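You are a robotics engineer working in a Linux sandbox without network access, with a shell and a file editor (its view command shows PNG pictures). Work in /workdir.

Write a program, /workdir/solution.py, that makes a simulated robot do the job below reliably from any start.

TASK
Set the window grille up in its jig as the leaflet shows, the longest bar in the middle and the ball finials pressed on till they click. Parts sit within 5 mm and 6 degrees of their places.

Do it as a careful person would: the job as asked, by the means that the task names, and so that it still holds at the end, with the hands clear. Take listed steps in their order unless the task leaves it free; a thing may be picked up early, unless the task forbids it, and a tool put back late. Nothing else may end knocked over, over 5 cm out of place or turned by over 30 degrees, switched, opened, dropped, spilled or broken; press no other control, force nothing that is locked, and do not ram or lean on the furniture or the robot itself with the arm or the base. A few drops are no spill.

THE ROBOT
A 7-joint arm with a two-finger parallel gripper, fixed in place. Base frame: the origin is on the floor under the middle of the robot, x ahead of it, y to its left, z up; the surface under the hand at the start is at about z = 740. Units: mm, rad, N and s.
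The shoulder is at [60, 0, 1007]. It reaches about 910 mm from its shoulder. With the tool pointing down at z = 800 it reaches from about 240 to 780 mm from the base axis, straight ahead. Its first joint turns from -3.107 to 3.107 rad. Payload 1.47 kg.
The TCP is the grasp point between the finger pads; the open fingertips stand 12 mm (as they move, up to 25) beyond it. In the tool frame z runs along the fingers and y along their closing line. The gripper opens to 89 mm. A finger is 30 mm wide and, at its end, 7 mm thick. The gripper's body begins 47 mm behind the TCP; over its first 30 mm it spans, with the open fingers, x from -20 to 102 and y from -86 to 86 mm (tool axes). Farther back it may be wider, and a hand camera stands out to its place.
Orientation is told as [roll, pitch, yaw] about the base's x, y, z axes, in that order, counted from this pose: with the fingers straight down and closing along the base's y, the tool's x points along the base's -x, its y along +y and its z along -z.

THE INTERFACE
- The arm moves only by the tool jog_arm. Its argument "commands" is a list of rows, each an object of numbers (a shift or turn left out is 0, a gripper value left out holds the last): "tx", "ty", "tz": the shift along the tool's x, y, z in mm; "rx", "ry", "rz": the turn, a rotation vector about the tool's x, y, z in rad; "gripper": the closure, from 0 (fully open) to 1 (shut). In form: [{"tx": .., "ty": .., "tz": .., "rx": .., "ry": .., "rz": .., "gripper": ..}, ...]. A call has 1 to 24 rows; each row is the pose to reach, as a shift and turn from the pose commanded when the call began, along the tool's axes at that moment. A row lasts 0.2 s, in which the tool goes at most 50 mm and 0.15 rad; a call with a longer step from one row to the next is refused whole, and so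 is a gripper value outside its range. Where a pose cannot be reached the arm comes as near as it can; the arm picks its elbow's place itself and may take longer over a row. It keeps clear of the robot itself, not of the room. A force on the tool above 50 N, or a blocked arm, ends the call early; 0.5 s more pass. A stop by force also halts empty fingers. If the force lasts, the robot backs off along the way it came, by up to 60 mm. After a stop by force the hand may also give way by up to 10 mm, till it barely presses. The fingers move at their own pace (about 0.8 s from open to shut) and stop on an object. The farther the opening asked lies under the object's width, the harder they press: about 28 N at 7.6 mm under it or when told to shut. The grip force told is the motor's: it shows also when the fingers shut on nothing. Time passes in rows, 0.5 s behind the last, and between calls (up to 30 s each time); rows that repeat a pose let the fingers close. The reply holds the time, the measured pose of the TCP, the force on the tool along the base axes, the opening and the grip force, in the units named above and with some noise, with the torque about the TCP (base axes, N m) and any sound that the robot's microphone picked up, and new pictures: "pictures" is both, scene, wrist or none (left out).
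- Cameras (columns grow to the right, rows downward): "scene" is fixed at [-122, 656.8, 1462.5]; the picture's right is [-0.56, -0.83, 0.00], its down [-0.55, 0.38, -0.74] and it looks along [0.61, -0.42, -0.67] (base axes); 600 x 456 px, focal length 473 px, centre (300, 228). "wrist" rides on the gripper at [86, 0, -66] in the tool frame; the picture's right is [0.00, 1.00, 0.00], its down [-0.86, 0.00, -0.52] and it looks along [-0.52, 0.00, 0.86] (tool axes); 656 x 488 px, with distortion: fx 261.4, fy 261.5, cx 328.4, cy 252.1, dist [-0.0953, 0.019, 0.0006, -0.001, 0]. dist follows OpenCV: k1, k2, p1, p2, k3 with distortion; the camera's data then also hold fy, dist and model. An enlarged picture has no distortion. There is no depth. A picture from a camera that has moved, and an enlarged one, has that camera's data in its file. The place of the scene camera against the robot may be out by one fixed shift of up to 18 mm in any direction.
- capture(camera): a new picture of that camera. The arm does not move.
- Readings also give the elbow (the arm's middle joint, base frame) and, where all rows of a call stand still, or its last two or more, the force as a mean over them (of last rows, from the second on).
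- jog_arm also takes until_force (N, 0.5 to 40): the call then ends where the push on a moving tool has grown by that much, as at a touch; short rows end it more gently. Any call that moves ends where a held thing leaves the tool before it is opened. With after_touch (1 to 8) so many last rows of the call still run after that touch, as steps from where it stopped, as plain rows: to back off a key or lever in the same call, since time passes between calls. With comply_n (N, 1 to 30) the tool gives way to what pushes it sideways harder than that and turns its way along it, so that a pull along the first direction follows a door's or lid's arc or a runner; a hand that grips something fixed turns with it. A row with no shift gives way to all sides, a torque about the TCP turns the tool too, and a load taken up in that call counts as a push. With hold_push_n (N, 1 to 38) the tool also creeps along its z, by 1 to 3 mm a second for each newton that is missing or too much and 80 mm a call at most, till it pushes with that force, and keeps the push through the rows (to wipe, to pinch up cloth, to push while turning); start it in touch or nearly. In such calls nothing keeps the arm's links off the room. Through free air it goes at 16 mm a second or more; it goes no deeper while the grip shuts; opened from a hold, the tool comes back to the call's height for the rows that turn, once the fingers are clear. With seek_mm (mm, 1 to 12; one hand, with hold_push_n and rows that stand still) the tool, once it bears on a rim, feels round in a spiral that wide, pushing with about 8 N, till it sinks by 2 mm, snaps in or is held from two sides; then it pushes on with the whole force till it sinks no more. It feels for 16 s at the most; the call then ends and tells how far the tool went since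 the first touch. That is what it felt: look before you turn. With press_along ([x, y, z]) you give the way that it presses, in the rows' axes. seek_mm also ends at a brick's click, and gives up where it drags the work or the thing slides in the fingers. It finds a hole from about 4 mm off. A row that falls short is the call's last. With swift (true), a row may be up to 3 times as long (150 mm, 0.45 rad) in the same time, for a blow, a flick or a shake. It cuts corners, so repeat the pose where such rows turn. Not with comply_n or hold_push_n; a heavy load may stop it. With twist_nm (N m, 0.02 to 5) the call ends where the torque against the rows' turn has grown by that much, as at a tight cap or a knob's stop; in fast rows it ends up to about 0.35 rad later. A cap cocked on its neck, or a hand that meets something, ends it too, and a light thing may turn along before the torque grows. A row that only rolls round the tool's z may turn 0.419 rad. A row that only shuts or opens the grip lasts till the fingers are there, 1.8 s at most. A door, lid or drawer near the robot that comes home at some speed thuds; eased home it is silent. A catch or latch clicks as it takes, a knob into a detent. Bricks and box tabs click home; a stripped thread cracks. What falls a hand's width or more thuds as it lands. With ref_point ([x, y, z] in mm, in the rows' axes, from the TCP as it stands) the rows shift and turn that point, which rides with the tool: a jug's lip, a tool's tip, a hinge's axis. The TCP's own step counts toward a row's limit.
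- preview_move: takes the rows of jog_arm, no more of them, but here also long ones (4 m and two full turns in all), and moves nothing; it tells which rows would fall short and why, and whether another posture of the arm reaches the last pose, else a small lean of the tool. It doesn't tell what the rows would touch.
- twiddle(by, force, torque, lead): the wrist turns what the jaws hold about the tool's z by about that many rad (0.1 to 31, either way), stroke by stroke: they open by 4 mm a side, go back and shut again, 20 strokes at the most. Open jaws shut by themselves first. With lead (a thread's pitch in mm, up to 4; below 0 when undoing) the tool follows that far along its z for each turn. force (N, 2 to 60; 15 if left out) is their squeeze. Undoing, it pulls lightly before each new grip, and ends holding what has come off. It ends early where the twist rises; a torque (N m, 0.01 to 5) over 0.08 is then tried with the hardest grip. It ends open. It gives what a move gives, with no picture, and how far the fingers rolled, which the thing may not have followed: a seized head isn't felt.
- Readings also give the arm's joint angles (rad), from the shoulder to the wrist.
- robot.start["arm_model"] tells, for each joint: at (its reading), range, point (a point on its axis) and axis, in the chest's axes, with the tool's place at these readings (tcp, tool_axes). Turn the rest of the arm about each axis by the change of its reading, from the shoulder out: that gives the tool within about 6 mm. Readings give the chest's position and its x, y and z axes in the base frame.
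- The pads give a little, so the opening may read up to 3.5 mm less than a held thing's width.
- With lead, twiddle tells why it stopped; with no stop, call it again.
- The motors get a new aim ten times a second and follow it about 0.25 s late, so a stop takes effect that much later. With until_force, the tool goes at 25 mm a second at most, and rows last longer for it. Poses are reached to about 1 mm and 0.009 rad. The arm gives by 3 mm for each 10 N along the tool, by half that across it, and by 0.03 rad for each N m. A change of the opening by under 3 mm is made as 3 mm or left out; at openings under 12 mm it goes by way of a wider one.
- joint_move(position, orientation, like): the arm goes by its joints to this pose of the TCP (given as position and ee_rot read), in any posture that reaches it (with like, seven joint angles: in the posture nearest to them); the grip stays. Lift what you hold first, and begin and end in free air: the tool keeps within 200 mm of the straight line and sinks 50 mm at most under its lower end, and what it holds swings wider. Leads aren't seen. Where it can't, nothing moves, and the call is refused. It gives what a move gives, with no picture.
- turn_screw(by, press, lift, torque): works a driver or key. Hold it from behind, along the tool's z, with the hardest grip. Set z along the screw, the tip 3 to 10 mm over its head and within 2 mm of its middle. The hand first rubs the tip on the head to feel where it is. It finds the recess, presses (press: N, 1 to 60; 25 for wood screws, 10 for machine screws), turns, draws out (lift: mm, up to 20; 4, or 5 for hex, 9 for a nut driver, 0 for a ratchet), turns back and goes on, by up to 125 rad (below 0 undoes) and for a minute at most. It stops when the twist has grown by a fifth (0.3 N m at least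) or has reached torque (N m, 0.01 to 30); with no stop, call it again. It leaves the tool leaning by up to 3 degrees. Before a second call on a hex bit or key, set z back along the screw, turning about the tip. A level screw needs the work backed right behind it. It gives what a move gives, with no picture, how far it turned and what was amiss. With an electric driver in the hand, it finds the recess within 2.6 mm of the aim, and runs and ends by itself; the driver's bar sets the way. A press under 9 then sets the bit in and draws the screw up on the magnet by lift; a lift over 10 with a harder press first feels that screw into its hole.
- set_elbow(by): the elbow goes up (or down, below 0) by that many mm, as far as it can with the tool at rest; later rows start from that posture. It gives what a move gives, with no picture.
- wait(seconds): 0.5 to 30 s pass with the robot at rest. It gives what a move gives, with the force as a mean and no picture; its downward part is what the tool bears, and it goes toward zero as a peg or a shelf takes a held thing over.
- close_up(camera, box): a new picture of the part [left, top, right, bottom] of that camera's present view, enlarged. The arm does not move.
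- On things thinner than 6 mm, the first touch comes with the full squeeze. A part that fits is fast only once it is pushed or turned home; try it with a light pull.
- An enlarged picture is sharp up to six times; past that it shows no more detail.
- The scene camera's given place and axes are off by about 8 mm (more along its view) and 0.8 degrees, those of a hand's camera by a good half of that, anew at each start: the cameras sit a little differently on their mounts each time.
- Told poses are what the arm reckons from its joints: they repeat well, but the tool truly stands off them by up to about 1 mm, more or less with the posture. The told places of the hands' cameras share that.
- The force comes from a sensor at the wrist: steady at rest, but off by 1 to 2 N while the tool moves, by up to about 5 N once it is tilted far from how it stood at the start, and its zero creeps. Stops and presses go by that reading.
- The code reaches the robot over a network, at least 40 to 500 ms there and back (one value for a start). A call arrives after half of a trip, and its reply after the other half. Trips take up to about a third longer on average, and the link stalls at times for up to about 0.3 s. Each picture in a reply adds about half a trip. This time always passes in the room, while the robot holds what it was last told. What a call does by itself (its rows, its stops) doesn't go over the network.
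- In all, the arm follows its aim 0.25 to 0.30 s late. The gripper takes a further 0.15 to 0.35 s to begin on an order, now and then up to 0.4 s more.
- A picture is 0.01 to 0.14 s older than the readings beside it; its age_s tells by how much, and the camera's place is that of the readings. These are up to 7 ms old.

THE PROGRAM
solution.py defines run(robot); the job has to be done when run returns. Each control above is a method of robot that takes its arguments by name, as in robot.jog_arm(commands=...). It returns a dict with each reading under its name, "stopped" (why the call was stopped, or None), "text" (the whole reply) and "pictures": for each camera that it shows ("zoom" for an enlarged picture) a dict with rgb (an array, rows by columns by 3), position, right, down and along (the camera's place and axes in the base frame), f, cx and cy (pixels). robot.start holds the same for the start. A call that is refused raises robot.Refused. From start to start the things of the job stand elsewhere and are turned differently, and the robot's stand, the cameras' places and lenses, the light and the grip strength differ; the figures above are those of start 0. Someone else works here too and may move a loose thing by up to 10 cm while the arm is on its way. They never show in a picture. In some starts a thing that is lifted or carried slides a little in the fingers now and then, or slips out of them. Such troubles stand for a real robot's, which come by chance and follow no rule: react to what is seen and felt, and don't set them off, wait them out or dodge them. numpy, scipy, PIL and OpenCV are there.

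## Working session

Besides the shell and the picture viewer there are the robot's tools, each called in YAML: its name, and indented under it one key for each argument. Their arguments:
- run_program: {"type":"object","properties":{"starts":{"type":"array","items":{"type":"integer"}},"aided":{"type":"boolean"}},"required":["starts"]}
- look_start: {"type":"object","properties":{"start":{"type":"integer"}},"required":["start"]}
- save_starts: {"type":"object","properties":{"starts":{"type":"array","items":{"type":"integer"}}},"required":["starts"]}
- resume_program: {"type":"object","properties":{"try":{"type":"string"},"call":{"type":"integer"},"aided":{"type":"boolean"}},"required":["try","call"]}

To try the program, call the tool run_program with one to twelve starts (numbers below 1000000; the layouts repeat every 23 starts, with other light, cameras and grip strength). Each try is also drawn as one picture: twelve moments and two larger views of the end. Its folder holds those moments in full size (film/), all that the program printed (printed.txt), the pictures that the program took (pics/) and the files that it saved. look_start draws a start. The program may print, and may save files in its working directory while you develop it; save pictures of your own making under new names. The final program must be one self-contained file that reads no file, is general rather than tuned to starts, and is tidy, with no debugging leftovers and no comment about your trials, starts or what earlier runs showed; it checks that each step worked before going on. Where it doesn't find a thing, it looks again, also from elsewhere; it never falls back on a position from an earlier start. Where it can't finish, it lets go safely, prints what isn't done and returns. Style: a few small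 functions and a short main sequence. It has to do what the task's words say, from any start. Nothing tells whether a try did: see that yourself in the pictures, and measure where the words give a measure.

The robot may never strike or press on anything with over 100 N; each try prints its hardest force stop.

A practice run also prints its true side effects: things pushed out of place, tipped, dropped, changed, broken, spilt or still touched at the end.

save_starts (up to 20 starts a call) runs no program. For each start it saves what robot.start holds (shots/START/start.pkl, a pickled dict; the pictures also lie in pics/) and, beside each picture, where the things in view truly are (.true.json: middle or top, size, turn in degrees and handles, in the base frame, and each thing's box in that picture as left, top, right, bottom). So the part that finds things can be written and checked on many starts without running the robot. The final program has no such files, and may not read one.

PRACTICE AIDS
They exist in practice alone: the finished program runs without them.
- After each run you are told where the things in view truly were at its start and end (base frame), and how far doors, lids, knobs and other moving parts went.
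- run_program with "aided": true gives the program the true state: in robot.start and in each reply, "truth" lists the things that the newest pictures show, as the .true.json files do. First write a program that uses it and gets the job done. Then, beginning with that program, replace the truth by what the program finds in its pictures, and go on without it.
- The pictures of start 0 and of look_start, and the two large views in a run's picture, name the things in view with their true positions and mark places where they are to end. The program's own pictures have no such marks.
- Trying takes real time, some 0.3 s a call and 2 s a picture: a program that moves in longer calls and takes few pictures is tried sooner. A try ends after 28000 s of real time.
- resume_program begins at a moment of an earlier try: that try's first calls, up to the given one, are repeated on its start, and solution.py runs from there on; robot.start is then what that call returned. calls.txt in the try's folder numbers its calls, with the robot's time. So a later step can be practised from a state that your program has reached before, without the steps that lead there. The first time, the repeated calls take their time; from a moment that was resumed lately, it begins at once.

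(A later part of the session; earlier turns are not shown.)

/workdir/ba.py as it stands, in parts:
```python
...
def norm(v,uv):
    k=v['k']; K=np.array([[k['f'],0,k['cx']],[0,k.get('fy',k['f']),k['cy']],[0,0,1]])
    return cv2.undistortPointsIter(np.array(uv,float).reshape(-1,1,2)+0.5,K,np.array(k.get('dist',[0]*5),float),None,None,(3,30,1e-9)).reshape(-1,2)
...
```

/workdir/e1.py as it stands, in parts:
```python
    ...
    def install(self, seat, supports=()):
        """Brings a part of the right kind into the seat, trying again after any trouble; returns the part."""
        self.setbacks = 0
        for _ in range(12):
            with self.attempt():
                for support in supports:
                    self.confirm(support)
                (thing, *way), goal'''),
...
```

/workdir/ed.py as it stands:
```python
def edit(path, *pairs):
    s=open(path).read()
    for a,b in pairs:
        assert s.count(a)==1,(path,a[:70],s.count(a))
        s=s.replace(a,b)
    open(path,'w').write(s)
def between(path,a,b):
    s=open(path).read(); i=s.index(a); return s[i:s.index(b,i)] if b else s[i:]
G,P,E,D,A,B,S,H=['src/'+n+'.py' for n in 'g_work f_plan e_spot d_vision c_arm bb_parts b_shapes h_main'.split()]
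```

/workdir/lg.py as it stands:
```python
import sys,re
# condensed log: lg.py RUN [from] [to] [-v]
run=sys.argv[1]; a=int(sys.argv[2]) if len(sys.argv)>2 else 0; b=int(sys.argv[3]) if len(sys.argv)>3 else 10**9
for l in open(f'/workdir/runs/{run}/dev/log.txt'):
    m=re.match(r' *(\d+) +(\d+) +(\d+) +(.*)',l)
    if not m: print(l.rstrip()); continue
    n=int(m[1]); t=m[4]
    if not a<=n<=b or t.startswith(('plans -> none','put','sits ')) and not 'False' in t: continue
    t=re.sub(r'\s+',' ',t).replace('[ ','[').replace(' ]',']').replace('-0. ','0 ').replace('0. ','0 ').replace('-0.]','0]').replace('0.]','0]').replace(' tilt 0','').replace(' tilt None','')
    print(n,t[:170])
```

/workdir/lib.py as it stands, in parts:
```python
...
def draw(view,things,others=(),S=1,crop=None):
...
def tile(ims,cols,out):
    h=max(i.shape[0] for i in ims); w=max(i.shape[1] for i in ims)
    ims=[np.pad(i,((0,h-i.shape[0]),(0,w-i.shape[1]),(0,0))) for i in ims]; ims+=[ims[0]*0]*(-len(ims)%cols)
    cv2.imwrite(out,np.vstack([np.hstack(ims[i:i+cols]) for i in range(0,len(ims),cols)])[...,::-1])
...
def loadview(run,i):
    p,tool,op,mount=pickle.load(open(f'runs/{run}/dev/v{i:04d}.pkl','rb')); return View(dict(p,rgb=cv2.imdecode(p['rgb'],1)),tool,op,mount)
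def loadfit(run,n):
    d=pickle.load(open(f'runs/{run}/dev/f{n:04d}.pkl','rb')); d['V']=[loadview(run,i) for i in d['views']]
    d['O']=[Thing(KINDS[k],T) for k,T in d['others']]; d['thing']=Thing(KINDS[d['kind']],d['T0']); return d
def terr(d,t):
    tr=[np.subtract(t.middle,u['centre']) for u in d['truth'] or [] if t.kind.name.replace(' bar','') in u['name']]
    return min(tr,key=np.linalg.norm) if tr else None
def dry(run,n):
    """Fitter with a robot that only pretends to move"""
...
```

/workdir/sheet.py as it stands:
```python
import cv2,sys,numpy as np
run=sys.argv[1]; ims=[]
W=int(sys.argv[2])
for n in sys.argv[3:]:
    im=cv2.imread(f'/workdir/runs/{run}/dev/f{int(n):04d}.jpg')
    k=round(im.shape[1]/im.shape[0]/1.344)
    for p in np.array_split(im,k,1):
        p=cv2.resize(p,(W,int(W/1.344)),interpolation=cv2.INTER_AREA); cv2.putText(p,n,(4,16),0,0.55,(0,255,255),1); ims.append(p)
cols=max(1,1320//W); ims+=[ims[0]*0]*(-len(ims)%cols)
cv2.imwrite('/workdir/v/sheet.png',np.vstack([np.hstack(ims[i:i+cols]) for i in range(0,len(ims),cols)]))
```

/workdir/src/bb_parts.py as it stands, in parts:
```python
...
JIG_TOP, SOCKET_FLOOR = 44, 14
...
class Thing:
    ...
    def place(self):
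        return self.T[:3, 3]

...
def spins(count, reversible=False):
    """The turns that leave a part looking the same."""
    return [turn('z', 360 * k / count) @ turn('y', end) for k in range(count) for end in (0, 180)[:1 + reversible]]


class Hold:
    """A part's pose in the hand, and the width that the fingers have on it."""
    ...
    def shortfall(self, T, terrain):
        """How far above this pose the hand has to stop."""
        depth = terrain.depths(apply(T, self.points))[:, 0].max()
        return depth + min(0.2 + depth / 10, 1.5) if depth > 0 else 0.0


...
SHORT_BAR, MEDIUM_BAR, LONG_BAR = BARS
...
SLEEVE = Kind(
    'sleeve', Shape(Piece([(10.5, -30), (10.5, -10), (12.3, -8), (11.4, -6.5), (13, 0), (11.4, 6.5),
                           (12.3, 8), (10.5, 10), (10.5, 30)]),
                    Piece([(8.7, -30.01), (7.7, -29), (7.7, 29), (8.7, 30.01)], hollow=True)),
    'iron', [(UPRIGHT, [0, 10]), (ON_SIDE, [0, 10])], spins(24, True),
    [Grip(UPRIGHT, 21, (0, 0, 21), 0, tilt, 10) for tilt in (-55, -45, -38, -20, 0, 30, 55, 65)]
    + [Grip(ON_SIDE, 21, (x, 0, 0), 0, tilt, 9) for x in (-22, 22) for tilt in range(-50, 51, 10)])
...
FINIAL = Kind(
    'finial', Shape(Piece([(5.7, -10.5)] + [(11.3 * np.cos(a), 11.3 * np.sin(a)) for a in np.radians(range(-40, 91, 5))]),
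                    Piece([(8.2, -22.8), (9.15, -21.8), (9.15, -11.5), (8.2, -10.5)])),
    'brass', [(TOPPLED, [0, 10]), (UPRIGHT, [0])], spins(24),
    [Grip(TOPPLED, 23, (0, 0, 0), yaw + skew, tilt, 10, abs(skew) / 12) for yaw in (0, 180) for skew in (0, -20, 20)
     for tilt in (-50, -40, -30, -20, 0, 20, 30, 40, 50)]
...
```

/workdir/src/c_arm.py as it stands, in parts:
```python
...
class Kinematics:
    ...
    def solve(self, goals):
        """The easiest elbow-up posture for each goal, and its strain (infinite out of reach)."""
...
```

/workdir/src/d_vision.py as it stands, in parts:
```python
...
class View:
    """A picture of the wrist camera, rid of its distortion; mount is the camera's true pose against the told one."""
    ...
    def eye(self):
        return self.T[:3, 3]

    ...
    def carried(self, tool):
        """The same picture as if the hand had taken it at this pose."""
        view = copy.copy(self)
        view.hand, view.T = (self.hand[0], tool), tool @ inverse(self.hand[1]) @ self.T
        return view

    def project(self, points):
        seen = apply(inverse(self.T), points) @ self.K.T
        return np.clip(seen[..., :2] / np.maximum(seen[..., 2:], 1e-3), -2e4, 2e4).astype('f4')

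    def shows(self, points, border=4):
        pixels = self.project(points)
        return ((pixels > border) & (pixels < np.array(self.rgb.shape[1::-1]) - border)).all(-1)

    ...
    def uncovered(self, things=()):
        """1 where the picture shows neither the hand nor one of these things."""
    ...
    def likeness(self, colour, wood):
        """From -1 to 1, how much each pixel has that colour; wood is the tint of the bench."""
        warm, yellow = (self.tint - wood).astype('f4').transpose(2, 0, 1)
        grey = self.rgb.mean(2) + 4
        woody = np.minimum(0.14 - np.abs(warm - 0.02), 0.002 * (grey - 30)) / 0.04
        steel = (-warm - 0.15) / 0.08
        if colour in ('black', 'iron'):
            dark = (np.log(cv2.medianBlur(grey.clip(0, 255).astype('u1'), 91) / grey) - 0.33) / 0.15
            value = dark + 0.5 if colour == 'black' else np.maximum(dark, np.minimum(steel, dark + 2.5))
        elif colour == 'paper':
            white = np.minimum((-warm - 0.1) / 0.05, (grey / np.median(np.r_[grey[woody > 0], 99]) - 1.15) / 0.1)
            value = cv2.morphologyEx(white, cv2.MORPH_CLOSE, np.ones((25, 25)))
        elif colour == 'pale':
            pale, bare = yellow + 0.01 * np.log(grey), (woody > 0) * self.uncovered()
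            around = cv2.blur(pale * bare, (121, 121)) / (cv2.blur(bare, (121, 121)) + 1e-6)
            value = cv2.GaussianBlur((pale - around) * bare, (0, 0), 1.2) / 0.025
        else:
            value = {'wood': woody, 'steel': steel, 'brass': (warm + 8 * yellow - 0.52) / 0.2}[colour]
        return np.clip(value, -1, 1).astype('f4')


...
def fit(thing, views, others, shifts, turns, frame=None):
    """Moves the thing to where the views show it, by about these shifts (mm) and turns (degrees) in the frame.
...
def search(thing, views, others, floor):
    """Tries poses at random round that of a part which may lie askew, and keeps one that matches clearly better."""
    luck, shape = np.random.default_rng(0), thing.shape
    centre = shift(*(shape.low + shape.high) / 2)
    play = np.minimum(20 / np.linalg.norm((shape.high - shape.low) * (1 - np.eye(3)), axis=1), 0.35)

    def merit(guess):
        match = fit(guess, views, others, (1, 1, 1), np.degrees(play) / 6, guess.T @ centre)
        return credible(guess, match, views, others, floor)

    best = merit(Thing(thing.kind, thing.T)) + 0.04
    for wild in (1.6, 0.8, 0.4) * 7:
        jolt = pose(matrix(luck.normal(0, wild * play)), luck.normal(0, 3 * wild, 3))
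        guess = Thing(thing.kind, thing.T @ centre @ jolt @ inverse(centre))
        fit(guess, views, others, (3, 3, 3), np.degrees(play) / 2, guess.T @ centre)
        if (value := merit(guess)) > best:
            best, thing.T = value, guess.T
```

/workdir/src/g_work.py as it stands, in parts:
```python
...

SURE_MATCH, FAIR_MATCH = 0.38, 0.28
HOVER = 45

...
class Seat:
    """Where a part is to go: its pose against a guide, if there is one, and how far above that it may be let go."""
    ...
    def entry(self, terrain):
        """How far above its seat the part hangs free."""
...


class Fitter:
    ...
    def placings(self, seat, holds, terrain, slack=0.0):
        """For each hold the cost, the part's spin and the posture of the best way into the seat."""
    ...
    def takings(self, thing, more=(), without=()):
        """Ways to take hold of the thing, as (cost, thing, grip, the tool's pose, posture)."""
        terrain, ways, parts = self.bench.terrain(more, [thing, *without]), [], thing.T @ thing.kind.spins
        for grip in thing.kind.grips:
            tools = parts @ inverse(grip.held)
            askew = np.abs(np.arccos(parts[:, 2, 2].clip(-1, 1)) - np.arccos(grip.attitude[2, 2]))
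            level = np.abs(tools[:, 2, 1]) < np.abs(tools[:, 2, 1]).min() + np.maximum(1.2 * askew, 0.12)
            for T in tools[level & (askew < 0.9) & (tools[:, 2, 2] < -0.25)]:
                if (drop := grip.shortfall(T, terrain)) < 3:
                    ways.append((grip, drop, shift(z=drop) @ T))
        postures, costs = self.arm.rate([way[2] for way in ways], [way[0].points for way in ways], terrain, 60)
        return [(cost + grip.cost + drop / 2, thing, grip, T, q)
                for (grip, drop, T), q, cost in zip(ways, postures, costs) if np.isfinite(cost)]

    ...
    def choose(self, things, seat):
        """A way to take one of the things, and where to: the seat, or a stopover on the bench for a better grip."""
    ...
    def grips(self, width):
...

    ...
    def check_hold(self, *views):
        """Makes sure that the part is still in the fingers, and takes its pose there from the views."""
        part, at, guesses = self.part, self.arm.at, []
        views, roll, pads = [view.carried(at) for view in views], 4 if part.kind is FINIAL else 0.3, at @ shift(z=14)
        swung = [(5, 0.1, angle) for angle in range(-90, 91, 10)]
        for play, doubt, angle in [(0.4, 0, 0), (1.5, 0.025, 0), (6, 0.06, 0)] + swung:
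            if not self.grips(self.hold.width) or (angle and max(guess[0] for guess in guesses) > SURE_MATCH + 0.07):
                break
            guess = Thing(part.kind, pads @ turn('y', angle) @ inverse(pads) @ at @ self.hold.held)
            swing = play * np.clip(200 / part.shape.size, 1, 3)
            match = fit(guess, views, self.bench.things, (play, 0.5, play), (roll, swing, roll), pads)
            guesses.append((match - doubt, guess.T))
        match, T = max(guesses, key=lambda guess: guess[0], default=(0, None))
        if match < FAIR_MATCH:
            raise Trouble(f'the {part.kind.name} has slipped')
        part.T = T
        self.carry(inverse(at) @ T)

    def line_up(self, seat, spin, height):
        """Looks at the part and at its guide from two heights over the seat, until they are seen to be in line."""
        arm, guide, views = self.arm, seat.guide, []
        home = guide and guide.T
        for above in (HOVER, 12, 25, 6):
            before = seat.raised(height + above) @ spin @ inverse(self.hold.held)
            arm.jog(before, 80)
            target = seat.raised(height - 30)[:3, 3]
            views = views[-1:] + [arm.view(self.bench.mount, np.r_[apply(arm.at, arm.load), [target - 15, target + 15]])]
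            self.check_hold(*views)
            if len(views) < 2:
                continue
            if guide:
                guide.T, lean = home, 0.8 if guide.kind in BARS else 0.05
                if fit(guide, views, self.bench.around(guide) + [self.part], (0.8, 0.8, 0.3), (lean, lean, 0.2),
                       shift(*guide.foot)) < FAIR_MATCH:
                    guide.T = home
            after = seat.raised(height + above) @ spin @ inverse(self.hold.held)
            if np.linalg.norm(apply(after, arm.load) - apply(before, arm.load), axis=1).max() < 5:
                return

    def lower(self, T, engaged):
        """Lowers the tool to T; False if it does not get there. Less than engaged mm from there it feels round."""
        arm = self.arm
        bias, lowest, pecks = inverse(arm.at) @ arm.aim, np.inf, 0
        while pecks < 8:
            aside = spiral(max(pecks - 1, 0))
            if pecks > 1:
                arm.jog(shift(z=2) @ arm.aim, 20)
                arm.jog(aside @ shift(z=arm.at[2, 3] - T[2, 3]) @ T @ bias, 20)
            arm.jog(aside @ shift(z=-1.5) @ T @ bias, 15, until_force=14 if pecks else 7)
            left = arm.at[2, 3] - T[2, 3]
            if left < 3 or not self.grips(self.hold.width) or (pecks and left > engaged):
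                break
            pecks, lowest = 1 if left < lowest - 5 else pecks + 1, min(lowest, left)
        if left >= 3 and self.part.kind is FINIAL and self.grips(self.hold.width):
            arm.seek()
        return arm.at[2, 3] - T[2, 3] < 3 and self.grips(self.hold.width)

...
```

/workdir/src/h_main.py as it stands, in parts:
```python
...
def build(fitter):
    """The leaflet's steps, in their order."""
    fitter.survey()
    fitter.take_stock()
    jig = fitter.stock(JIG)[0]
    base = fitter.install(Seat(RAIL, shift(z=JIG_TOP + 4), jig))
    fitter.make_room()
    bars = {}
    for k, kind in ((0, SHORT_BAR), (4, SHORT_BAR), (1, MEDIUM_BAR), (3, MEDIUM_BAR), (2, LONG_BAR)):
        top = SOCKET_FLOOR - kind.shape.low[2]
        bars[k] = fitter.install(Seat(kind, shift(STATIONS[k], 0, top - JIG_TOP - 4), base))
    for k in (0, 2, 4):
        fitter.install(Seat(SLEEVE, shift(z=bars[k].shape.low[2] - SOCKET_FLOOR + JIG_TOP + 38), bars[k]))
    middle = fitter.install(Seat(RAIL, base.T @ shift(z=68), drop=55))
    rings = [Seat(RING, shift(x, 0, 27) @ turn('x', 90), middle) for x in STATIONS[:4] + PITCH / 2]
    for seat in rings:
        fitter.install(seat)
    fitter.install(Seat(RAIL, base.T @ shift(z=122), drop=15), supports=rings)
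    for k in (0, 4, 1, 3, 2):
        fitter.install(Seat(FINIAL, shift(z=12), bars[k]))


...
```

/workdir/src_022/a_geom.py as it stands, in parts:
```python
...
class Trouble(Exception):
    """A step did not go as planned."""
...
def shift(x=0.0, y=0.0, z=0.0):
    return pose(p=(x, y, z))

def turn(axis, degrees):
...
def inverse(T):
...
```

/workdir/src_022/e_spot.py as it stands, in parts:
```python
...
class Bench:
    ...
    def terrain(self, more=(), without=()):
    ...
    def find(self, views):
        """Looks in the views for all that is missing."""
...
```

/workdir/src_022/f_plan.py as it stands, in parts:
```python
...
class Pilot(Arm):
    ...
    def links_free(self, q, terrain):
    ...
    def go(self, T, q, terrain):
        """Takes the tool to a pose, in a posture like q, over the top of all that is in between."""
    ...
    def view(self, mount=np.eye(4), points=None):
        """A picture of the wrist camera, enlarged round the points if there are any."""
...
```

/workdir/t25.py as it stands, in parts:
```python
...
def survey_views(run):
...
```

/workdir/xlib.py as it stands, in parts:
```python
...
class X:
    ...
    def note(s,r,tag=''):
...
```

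View /workdir/v/sheet.png

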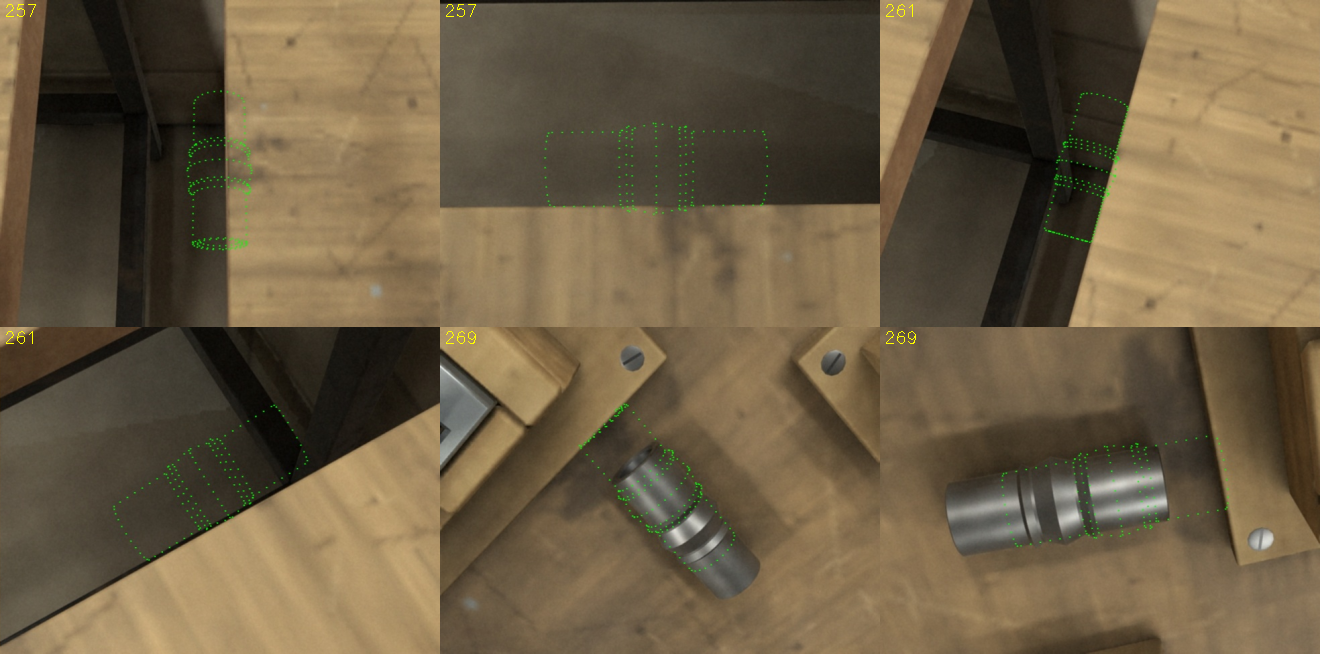

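```bash
cd /workdir && export OMP_NUM_THREADS=1 && cat t25.py | head -30; cat > t42.py <<'E'
from lib import *
run='023_start11'; f=dry(run,731); b=f.bench
d=loadfit(run,269); last=min(d['views']); ids=[]
for i in range(last-1,last-16,-1):
    v=loadview(run,i)
    if v.f>300: break
    ids.append(i)
print(ids)
t=Thing(SLEEVE,shift(467,446,752)@turn('z',35)@turn('y',90)); ims=[]
for i in ids:
    v=loadview(run,i)
    if not v.shows(t.place[None])[0]: continue
    p=v.project(t.place[None])[0]; L=v.likeness('iron',b.wood); U=v.uncovered([o for o in d['O'] if o.kind.colour!='pale'])
    S=v.likeness('steel',b.wood)
    col=lambda L:np.dstack([128+127*L,128+127*L,(128+127*L)*U+255*(1-U)]).astype('f4')
    ims.append(np.vstack([cv2.resize(cv2.getRectSubPix(x,(64,56),tuple(map(float,p))),None,fx=2.5,fy=2.5,interpolation=cv2.INTER_NEAREST) for x in (v.rgb*1.5,col(L),col(S))]).clip(0,255).astype('u1'))
tile(ims[:8],8,'v/a.png'); print(b.wood)
E
python t42.py
```

```text
from lib import *
import os
def survey_views(run):
    V=[];i=1
    while True:
        p,tool,op,mount=pickle.load(open(f'runs/{run}/dev/v{i:04d}.pkl','rb'))
        if 'dist' not in p: return V
        V.append(loadview(run,i)); i+=1
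if __name__=='__main__':
 ims=[]
 for run in ('019_start3','019_start5'):
  ss=sorted(glob.glob(f'runs/{run}/dev/s0*.pkl')); f=dry(run,int(ss[0][-8:-4])); B=f.bench; V=survey_views(run)
  for v in V: v.T=v.told@B.mount
  cells=np.argwhere(B.top); low,high=MAP_LOW+5*cells.min(0),MAP_LOW+5*cells.max(0); print(low,high,len(V))
  hull=Hull(V,[v.uncovered()*B.sharpness(v) for v in V],'paper',B.wood,low,high,12.)
  for s,T in spot(LEAFLET,hull,B.height,lambda at:(B.inset(at)>8)&(np.hypot(*at.T)<1000))[:6]: print(round(s,2),T[:3,3],heading(T[:3,2]).round())
  l=[t for t in B.fixtures if t.kind is LEAFLET][0]
  for v in sorted(V,key=lambda v:v.remoteness(l))[:3]:
    ims.append(cv2.resize(draw(v,[l]),None,fx=.45,fy=.45,interpolation=cv2.INTER_AREA))
  ims.append(cv2.resize(np.dstack([(hull.level(B.height+z)*127+128).clip(0,255).astype('u1') for z in (40,120,200)])[::-1,::-1],(318,237)))
 tile(ims,4,'v/a.png')
[192, 191, 190, 189, 188, 187, 186, 185, 184, 183, 182, 181, 180]
[0.46 0.04]
```

View /workdir/v/a.png

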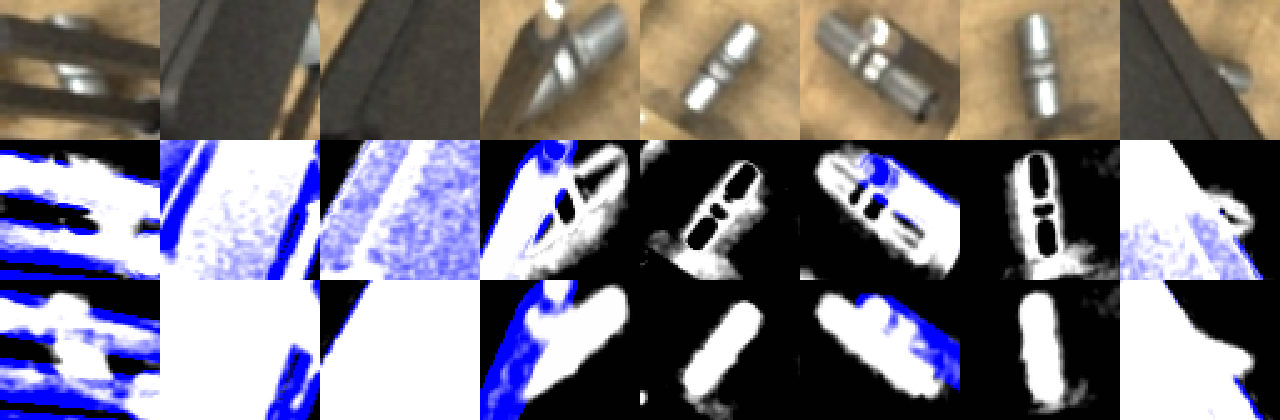

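```bash
cd /workdir && export OMP_NUM_THREADS=1 && cat > t43.py <<'E'
# sleeve spotting on saved surveys, with either colour rule
from lib import *
from t25 import survey_views
import lib
old=View.likeness
def new(self,colour,wood):
    if colour!='iron': return old(self,colour,wood)
    return np.maximum((old(self,'black',wood)-0.5).clip(-1,1)*0+old(self,'iron',wood),old(self,'steel',wood))
def trial(b,V,truth):
    out=''
    for fn in (old,new):
        View.likeness=fn; b.loose=[t for t in b.loose if t.kind is not SLEEVE]; b.mistakes=[]; b.find(V)
        out+=' || '+' '.join(f"{t.note[0]:.2f}/{t.note[1]:.2f}{'*%d'%min(np.linalg.norm(t.middle-p) for p in truth) if min(np.linalg.norm(t.middle-p) for p in truth)<20 else ''}" for _,t in b.rated)
    return out
for run in sys.argv[1:]:
    if run=='x':
        run='023_start11'; f=dry(run,731); b=f.bench; d=loadfit(run,269); b.mounted=[o for o in d['O'] if o.kind is SLEEVE]+[m for m in b.mounted if m.kind is not SLEEVE]
        for ids in (range(180,193),): print(trial(b,[loadview(run,i) for i in ids],[np.array([467,446,752])]))
        continue
    ss=sorted(glob.glob(f'runs/{run}/dev/s0*.pkl')); f=dry(run,int(ss[0][-8:-4])); b=f.bench; V=survey_views(run)
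    for v in V: v.T=v.told@b.mount
    print(run,trial(b,V,[t.middle for t in b.loose if t.kind is SLEEVE]),flush=True)
E
(python t43.py x 022_start0 022_start1 022_start7 022_start8 021_start4 > v/o1.txt 2>&1 &) ; python t43.py 023_start9 023_start10 023_start11 023_start2 023_start3 021_start5 019_start6; sleep 3; cat v/o1.txt
```

```text
023_start9  || 0.73/0.47*0 0.69/0.48*1 0.62/0.31*0 0.29/0.20*16 || 0.78/0.47*0 0.72/0.47*1 0.69/0.31*0 0.30/0.20*16
023_start10  || 0.73/0.49*0 0.62/0.43*1 0.44/0.48*1 || 0.80/0.49*0 0.72/0.43*1 0.64/0.47*1
023_start11  || 0.74/0.48*1 0.72/0.47*1 0.64/0.44*1 0.30/0.19 || 0.83/0.48*0 0.78/0.47*1 0.76/0.43*1 0.30/0.19
023_start2  || 0.58/0.53*0 0.61/0.44*0 0.61/0.43*0 0.46/0.13 0.37/0.17 || 0.72/0.53*0 0.77/0.44*0 0.72/0.42*0 0.45/0.21 0.35/0.13
023_start3  || 0.72/0.38*1 0.67/0.41*0 0.66/0.29*1 0.42/0.20 0.39/0.13 || 0.80/0.38*1 0.75/0.41*1 0.71/0.28*1 0.43/0.18 0.39/0.13
021_start5  || 0.73/0.27*1 0.60/0.28*1 0.55/0.23*2 0.41/0.18 0.44/0.13 || 0.79/0.27*1 0.76/0.28*1 0.75/0.25*1 0.43/0.18 0.44/0.13
019_start6  || 0.71/0.41*1 0.69/0.33*1 0.57/0.40*0 0.32/0.16 || 0.80/0.38*1 0.76/0.41*1 0.73/0.39*0 0.32/0.16 0.31/0.14
 || 0.28/0.22 0.25/0.20*13 || 0.55/0.29*2 0.44/0.19 0.28/0.22
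022_start0  || 0.72/0.42*0 0.62/0.44*0 0.41/0.39*0 0.28/0.14 || 0.79/0.42*0 0.74/0.44*0 0.51/0.32*5 0.27/0.14
022_start1  || 0.75/0.46*0 0.66/0.46*0 0.60/0.37*0 || 0.80/0.45*0 0.77/0.45*0 0.74/0.38*0
022_start7  || 0.72/0.39*1 0.74/0.32*1 0.57/0.31*0 || 0.80/0.39*1 0.79/0.31*1 0.76/0.31*0
022_start8  || 0.78/0.47*1 0.69/0.49*1 0.69/0.48*1 || 0.81/0.47*1 0.74/0.48*1 0.72/0.49*1 0.25/0.29*10 0.25/0.21*16
021_start4  || 0.73/0.30*0 0.60/0.33*0 0.45/0.28*1 || 0.76/0.33*0 0.78/0.30*0 0.72/0.29*1 0.26/0.10
```

```bash
cd /workdir && export OMP_NUM_THREADS=1 && cat > e2.py <<'E'
from ed import *
edit(D,("np.maximum(dark, np.minimum(steel, dark + 2.5))","np.maximum(dark, steel)"),
("""    centre = shift(*(shape.low + shape.high) / 2)
    play = np.minimum(20 / np.linalg.norm((shape.high - shape.low) * (1 - np.eye(3)), axis=1), 0.35)
""","""    centre, extent = shift(*(shape.low + shape.high) / 2), shape.high - shape.low
    play = np.minimum(20 / np.linalg.norm(extent * (1 - np.eye(3)), axis=1), 0.35)
"""),
("luck.normal(0, 3 * wild, 3))","luck.normal(0, 0.75 * wild * np.sqrt(extent)))"))
edit(B,("for tilt in (-55, -45, -38, -20, 0, 30, 55, 65)]","for tilt in (-55, -45, -38, -32, -20, 0, 30, 45, 55, 65)]"))
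edit(G,(between(G,"        swung = [(5, 0.1, angle)","        match, T = max(guesses"),
"""        slid = [(2, 0.035, shift(z=-depth)) for depth in (6, 12, 18, 24)]
        swung = [(5, 0.1, pads @ turn('y', angle) @ inverse(pads)) for angle in range(-90, 91, 10)]
        for play, doubt, jolt in [(0.4, 0, shift()), (1.5, 0.025, shift()), (6, 0.06, shift())] + slid + swung:
            if not self.grips(self.hold.width) or (doubt == 0.1 and max(guess[0] for guess in guesses) > SURE_MATCH):
                break
            guess = Thing(part.kind, jolt @ at @ self.hold.held)
            swing = play * np.clip(200 / part.shape.size, 1, 3)
            match = fit(guess, views, self.bench.things, (play, 0.5, play), (roll, swing, roll), pads)
            guesses.append((match - doubt, guess.T))
"""),
("SURE_MATCH, FAIR_MATCH = 0.38, 0.28","SURE_MATCH, FAIR_MATCH = 0.45, 0.28"),
('''        """Lowers the tool to T; False if it does not get there. Less than engaged mm from there it feels round."""''',
'''        """Lowers the tool to T, feeling round where it sticks less than engaged mm from there.

        False if the part does not get there, nor so far in that it cannot but follow its guide when let go.
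        """'''),
("        return arm.at[2, 3] - T[2, 3] < 3 and self.grips(self.hold.width)","        return arm.at[2, 3] - T[2, 3] < np.clip(engaged - 11, 3, 22) and self.grips(self.hold.width)"))
edit(H,("""        fitter.install(Seat(SLEEVE, shift(z=bars[k].shape.low[2] - SOCKET_FLOOR + JIG_TOP + 38), bars[k]))""",
"""        foot = bars[k].shape.low[2] - SOCKET_FLOOR
        fitter.install(Seat(SLEEVE, shift(z=foot + JIG_TOP + 38), bars[k], drop=85))"""))
E
python e2.py; grep -n "SURE_MATCH" src/*.py; cat > t44.py <<'E'
from lib import *
import lib
# sleeve search
d=loadfit('023_start11',269); t=Thing(SLEEVE,d['T']); search(t,d['V'],d['O'],740); print(terr(d,t),fit(t,d['V'],d['O'],(1,1,1),(2,2,3)))
# slid bar
f=dry('023_start9',541); b=f.bench; bar=[t for t in b.loose if t.kind is LONG_BAR][0]; b.loose.remove(bar); origin=Seat(LONG_BAR,bar.T,drop=12)
_f=fit; ms=[]
def fit2(*a): m=_f(*a); ms.append(round(m*100)); return m
lib.fit=fit2
for n in (217,218,219,234):
    d=loadfit('023_start9',n); f.part=d['thing']; f.arm.at=d['at']; f.arm.opening=10; f.hold=Hold(inverse(d['at'])@d['T0'],10); ms.clear()
    t0=time.time(); h=f.hold.held; f.check_hold(*d['V']); print(n,ms,terr(d,f.part),round(time.time()-t0,1))
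    print(f.placings(origin,[Hold(h,10)],b.terrain(),2)[0][0],origin.entry(b.terrain()))
h=Hold(h,10); ter=b.terrain()
for T in origin.T@LONG_BAR.spins@inverse(h.held):
    q,s=f.arm.kin.solve(np.array([T,shift(z=80)@T])); print(T[:3,3],h.shortfall(T,ter),s,q[0],q[1],f.arm.links_free(q,ter))
f=dry('023_start9',879); b=f.bench
bar=[t for t in b.mounted if t.kind is LONG_BAR][0]
seat=Seat(SLEEVE,shift(z=bar.shape.low[2]-SOCKET_FLOOR+JIG_TOP+38),bar,drop=85); t0=time.time()
(th,g,T,q),s=f.choose([t for t in b.loose if t.kind is SLEEVE],seat); c,spin,q=f.placings(seat,[g],b.terrain())[0]; T=seat.T@spin@inverse(g.held); print(s is seat,g.held[:3,3],c,g.shortfall(T,b.terrain()),time.time()-t0)
E
python t44.py
```

```text
src/g_work.py:5:SURE_MATCH, FAIR_MATCH = 0.45, 0.28
src/g_work.py:230:            if not self.grips(self.hold.width) or (doubt == 0.1 and max(guess[0] for guess in guesses) > SURE_MATCH):
[ 0.86  0.63 -1.91] 0.3746493523193055
217 [56, 58, 59, 68, 70, 69, 47] [ 0.2  -1.33  0.02] 0.8
0.4488482855739807 35.731359217495424
218 [59, 65, 65, 67, 68, 72, 63] [-1.08 -0.98 -2.32] 0.8
inf 35.731359217495424
219 [60, 60, 60, 63, 68, 67, 61] [-0.75 -0.39  0.35] 0.8
inf 35.731359217495424
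234 [62, 62, 44, 64, 47, 51, 49] [-0.99 -0.75 13.11] 0.8
inf 35.731359217495424
[607.69 420.18 972.15] 0.0 [0.03  inf] [ 0.67  0.79 -0.01  0.9  -0.04  1.37  0.67] [ 0.68  0.91 -0.02  0.65 -0.02  1.71  0.66] [ True  True]
[605.55 422.4  972.15] 0.0 [0.37  inf] [ 0.62  0.88  0.02  0.74  0.07  1.48 -0.94] [ 0.61  0.94  0.05  0.65  0.04  1.85 -0.92] [ True  True]
[603.33 420.25 972.16] 0.0 [inf inf] [ 0.64  1.06  0.04  0.65  0.01  1.86 -2.49] [ 0.65  1.23  0.04  0.65  0.01  2.3  -2.48] [ True  True]
[605.47 418.03 972.16] 0.0 [inf inf] [ 0.7   1.02 -0.05  0.65 -0.04  1.73  2.23] [ 0.68  1.21 -0.08  0.65 -0.01  2.3   2.21] [ True  True]
True [-24.71  -0.    29.78] 14.956585126297103 21.63721443658585 1.8805530071258545
```

```bash
cd /workdir && export OMP_NUM_THREADS=1 && cat > e3.py <<'E'
from ed import *
edit(G,(between(G,"        part, at, guesses = self.part","        if match < FAIR_MATCH:\n            raise Trouble(f'the {part.kind.name} has slipped')"),
'''        part, at = self.part, self.arm.at
        views, roll, pads = [view.carried(at) for view in views], 4 if part.kind is FINIAL else 0.3, at @ shift(z=14)

        def guess(play, doubt, jolt=np.eye(4)):
            thing, swing = Thing(part.kind, jolt @ at @ self.hold.held), play * np.clip(200 / part.shape.size, 1, 3)
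            return fit(thing, views, self.bench.things, (play, 0.5, play), (roll, swing, roll), pads) - doubt, thing.T

        if not self.grips(self.hold.width):
            raise Trouble(f'the {part.kind.name} has slipped out')
        guesses = [guess(0.4, 0), guess(1.5, 0.025), guess(6, 0.06)]
        guesses += [guess(2, 0.035, shift(z=-slide)) for slide in (6, 12, 18, 24)]
        if max(match for match, _ in guesses) < SURE_MATCH:
            guesses += [guess(5, 0.1, pads @ turn('y', angle) @ inverse(pads)) for angle in range(-90, 91, 10)]
        match, T = max(guesses, key=lambda entry: entry[0])
'''),
("has slipped')","is not seen in the fingers')"),
("HOVER = 45","HOVER = 32"),("(HOVER, 12, 25, 6)","(HOVER, 12, 22, 6)"),
("[way[0].points for way in ways], terrain, 60)","[way[0].points for way in ways], terrain, 70)"))
E
python e3.py; python lg.py 023_start3 1425 1540 | grep -v "~ jog_arm.*F changed" | cut -c1-140; grep -n "fit#.* finial" runs/023_start3/dev/log.txt | head -5 | cut -c1-120
```

```text
1430 ~ jog_arm None heard: snap z 981.1 F [-0.5, -0.1, 25.3] op 22.0
1431 press -> True
1439 fit#351 finial m=0.53 d=[0.7 0.3 -0.4] r=[0.9 -0.4 0] 
1439 fit#352 finial m=0.54 d=[0.6 0.1 -0.1] r=[0 0 0] 
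1439 install ==== finial [58.3 -1.9 231.9]
1439 plans -> 42 best 4.9 held [1.5 0 16.6]
1439 take finial [-404.3 136.1 40.8] yaw 145 tilt -19
1445 fit#353 finial m=0.32 d=[-1.9 -2.4 0.2] r=[0 -0.1 0.1] 
1445 TROUBLE in take the finial is not where it was
1445 recover 
1448 examine finial [-401.7 132.9 24.7]
1461 fit#366 finial m=0.43 d=[0 0 0] r=[2.4 -1.6 1.] 
1461 examine -> True
1461 plans -> 24 best 5.3 held [-1.5 0 16.6]
1461 take finial [-404.4 139.6 40.1] yaw -21 tilt 19
1470 fit#369 finial m=0.58 d=[0 0 0.3] r=[-0.1 0.1 -0.3] 
1478 hold#370 m=40/43/49/48/50/59 d=[0.2 -0.7 -1.4] r=[-0.1 -39. 3.4] op=22.0 
1478 take -> op 22.0 held [-1.1 0.2 15.7]
1489 hold#371 m=49/51/37 d=[0.1 -0.7 -0.2] r=[0.6 0.2 -0.1] op=22.0 
1492 hold#372 m=38/39/33/28/31/28/26/39/38/43/42/44/33/35/34/35/34/25/33/32/34/52 d=[-1.1 -0.2 1.1] r=[5.1 122.3 -0.9] op=22.0 
1492 fit#373 medium bar m=0.00 d=[0 0 0] r=[0 0 0] e=[1.2 0.2 -1.2]
1495 hold#374 m=60/60/60 d=[0.2 -0.1 0.2] r=[0.3 0 -0.2] op=22.0 
1495 fit#375 medium bar m=0.58 d=[-0.4 1.9 -0.3] r=[-0.5 0 0] e=[0.9 1.2 -1.6]
1495 TROUBLE in put the finial does not go in as it is held
1495 recover 
1496 TROUBLE in put the finial does not go in as it is held
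1497 lay_down 
1506 hold#376 m=60/61/61 d=[-0.6 0.6 0] r=[-1.5 0.4 0] op=22.0 
1509 hold#377 m=55/56/56 d=[-0.2 -0.1 0.2] r=[0.3 0.1 0.1] op=22.0 
1511 lower [523.1 139.1 28.5] yaw 69 tilt 20
1512 lower -> True [523.6 138.6 29.3] F [1. -2.2 4.5]
1516 examine finial [524.4 142.4 10.4]
1526 fit#390 finial m=0.57 d=[0 0 0] r=[0 0 0] 
1526 examine -> True
1526 plans -> 21 best 1.9 held [-7.1 0 18.4]
1526 take finial [523.1 132.3 27.4] yaw 76 tilt 50
1535 fit#393 finial m=0.60 d=[-0.4 -0.2 -0.4] r=[0 0.1 0] 
32: 125    278   80   fit#58 finial m=0.59 d=[ 0. -0.  0.] r=[-0.   0.  -0.1] e=[ 0.6 -0.4 -1.1] tilt 84
35: 139    310   86   fit#73 finial m=0.58 d=[ 0. -0. -0.] r=[ 0. -0. -0.] 
38: 153    341   91   fit#88 finial m=0.50 d=[-0.   0.  -0.1] r=[ 0.1 -1.   0. ] 
41: 165    369   96   fit#103 finial m=0.62 d=[-0. -0.  0.] r=[0.1 0.  0. ] 
44: 178    398  102   fit#118 finial m=0.56 d=[ 0.  0. -0.] r=[0. 0. 0.] 
```

```bash
cd /workdir && python sheet.py 023_start3 330 353 366 369 370 371 374
```

```text
(no output)
```

View /workdir/v/sheet.png

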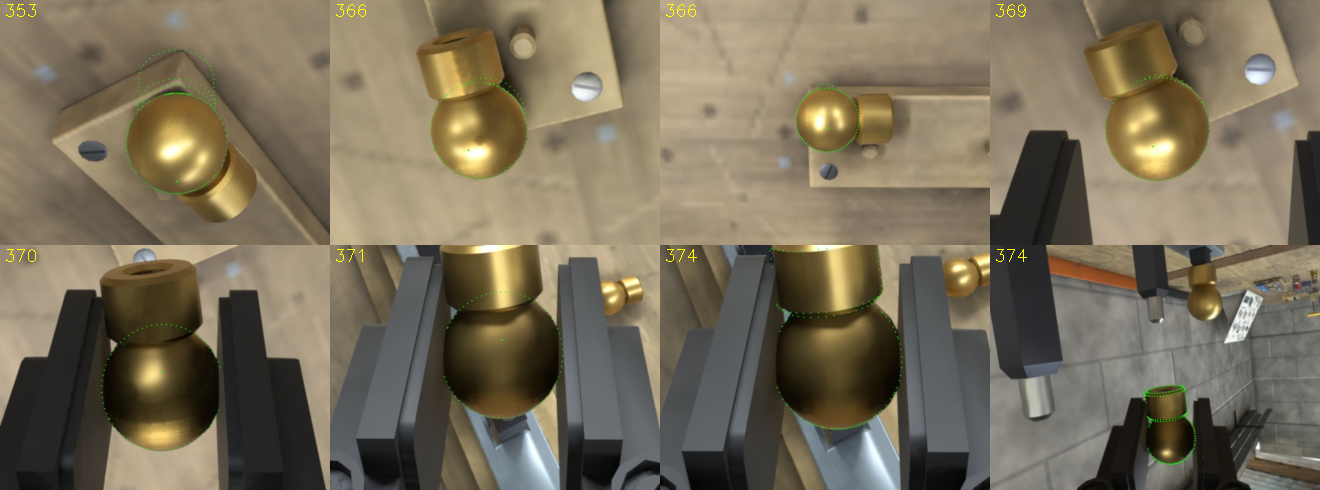

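```bash
cd /workdir && export OMP_NUM_THREADS=1 && grep -h "fit#.* bar m=.*tilt [6-9][0-9]\|fit#.* bar m=.*tilt 1[0-9][0-9]" runs/02*/dev/log.txt -H | cut -c1-150; cat > t45.py <<'E'
from lib import *
import re
for run in sorted(glob.glob('runs/02*')):
    run=run[5:]; last=None
    for l in open(f'runs/{run}/dev/log.txt'):
        m=re.search(r'fit#(\d+) (.*) m=',l)
        if m: last=(int(m[1]),m[2],'e=' in l)
        if 'examine -> True' in l and last[1].endswith('bar') and last[2]:
            d=loadfit(run,last[0])
            if abs(d['T'][2,2])>0.9: continue
            t=Thing(d['thing'].kind,d['T']); ab=shift(0,0,t.shape.low[2]/2); out=[]
            for yaw in (0,180):
                g=Thing(t.kind,t.T@ab@turn('x',yaw)@inverse(ab)); fit(g,d['V'],d['O'],(3,3,3),(.5,.5,2)); out.append(round(fit(g,d['V'],d['O'],(1,1,1),(.5,.5,1)),2))
            print(run,last,out,terr(d,t),t.T[2,2])
E
python t45.py
```

```text
runs/023_start9/dev/log.txt: 806   1404  231    fit#246 long bar m=0.63 d=[-0.1  0.1 -0.5] r=[ 0.1 -0.3 -0.1] e=[ 0.2 -1.   1.2] tilt 93
runs/023_start9/dev/log.txt: 812   1418  232    fit#249 long bar m=0.59 d=[-0.4  0.1 -0.3] r=[-0.  -0.2 -0. ] e=[-0.2 -1.   1.3] tilt 93
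023_start9 (246, 'long bar', True) [np.float64(0.55), np.float64(0.49)] [ 0.23 -0.99  1.2 ] -0.05464419693218105
```

```bash
cd /workdir && export OMP_NUM_THREADS=1 && (python lg.py 023_start10 500 665; python lg.py 023_start2 600 650) | grep "bar" | grep -v "hold#\|search" | cut -c1-140 | head -24; cat > t45.py <<'E'
from lib import *
d=loadfit('023_start9',246)
t=Thing(d['thing'].kind,d['T']); ab=shift(0,0,t.shape.low[2]/2); ims=[]
for yaw in (0,180):
    g=Thing(t.kind,t.T@ab@turn('x',yaw)@inverse(ab)); print(fit(g,d['V'],d['O'],(.5,.5,.5),(.05,.05,.05)),[fit(Thing(g.kind,g.T),[v],d['O'],(.8,.8,.8),(.1,.1,.1)) for v in d['V']])
tile([draw(v,[t],d['O']) for v in d['V']],2,'v/a.png')
E
python t45.py
```

```text
518 best -> short bar 0.74/0.36 [605. 125. 843.] short bar 0.50/0.22 [408. -433. 745.]
518 examine short bar [275.4 -96.8 194.5]
528 fit#203 short bar m=0.73 d=[0 0 0] r=[0 0 0.3] e=[-0.1 -1.2 0.1]
528 take short bar [274.1 -96.7 181.6] yaw -1 tilt 10
536 fit#206 short bar m=0.85 d=[0.2 -0.4 0] r=[0 0 0.1] e=[0.2 -1.5 0.1]
564 fit#211 short bar m=0.72 d=[1.1 0.5 0.6] r=[0.1 0.5 0] e=[-1.3 -1.2 -0.1]
564 fit#212 short bar m=0.63 d=[1.8 1.3 0.2] r=[0 0 0] e=[0.1 -0.5 -0.5]
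564 install ==== medium bar [-59.1 0.3 219.6]
564 take medium bar [324.5 -96.7 206.9] yaw -1
570 fit#213 medium bar m=0.86 d=[0.1 -0.2 0] r=[-0.1 0 0.1] e=[0 -1.2 -0.4]
579 DROP medium bar way [182.3 -97.3 271.8]
638 best -> medium bar 0.65/0.34 [606. 32. 855.] medium bar 0.54/0.33 [413. -446. 745.]
638 examine medium bar [181.6 -98.6 218.9]
649 fit#221 medium bar m=0.73 d=[0 0 0] r=[0 0 0] e=[-0.3 -0.8 -0.3]
649 take medium bar [181.6 -100.3 192.5] yaw -121 tilt -10
655 fit#224 medium bar m=0.79 d=[0 -0.2 0] r=[0 0.2 0.1] e=[-0.6 -1. -0.4]
622 best -> long bar 0.73/0.37 [478. -29. 869.] long bar 0.31/0.26 [499. -388. 744.]
622 examine long bar [21.8 -19.2 244.9]
633 fit#224 long bar m=0.78 d=[0 0 0] r=[0 0 0] e=[-0.1 -0.5 -1.1]
633 take long bar [21. -25.4 259.4] yaw -91 tilt -30
641 fit#227 long bar m=0.85 d=[-0.5 0.3 0] r=[-0.1 0.1 0] e=[-0.7 -0.3 -1.1]
0.5559902807800264 [np.float64(0.49303730462471784), np.float64(0.6313694845780867)]
0.4847447224654575 [np.float64(0.44601456137425854), np.float64(0.5102520323238794)]
```

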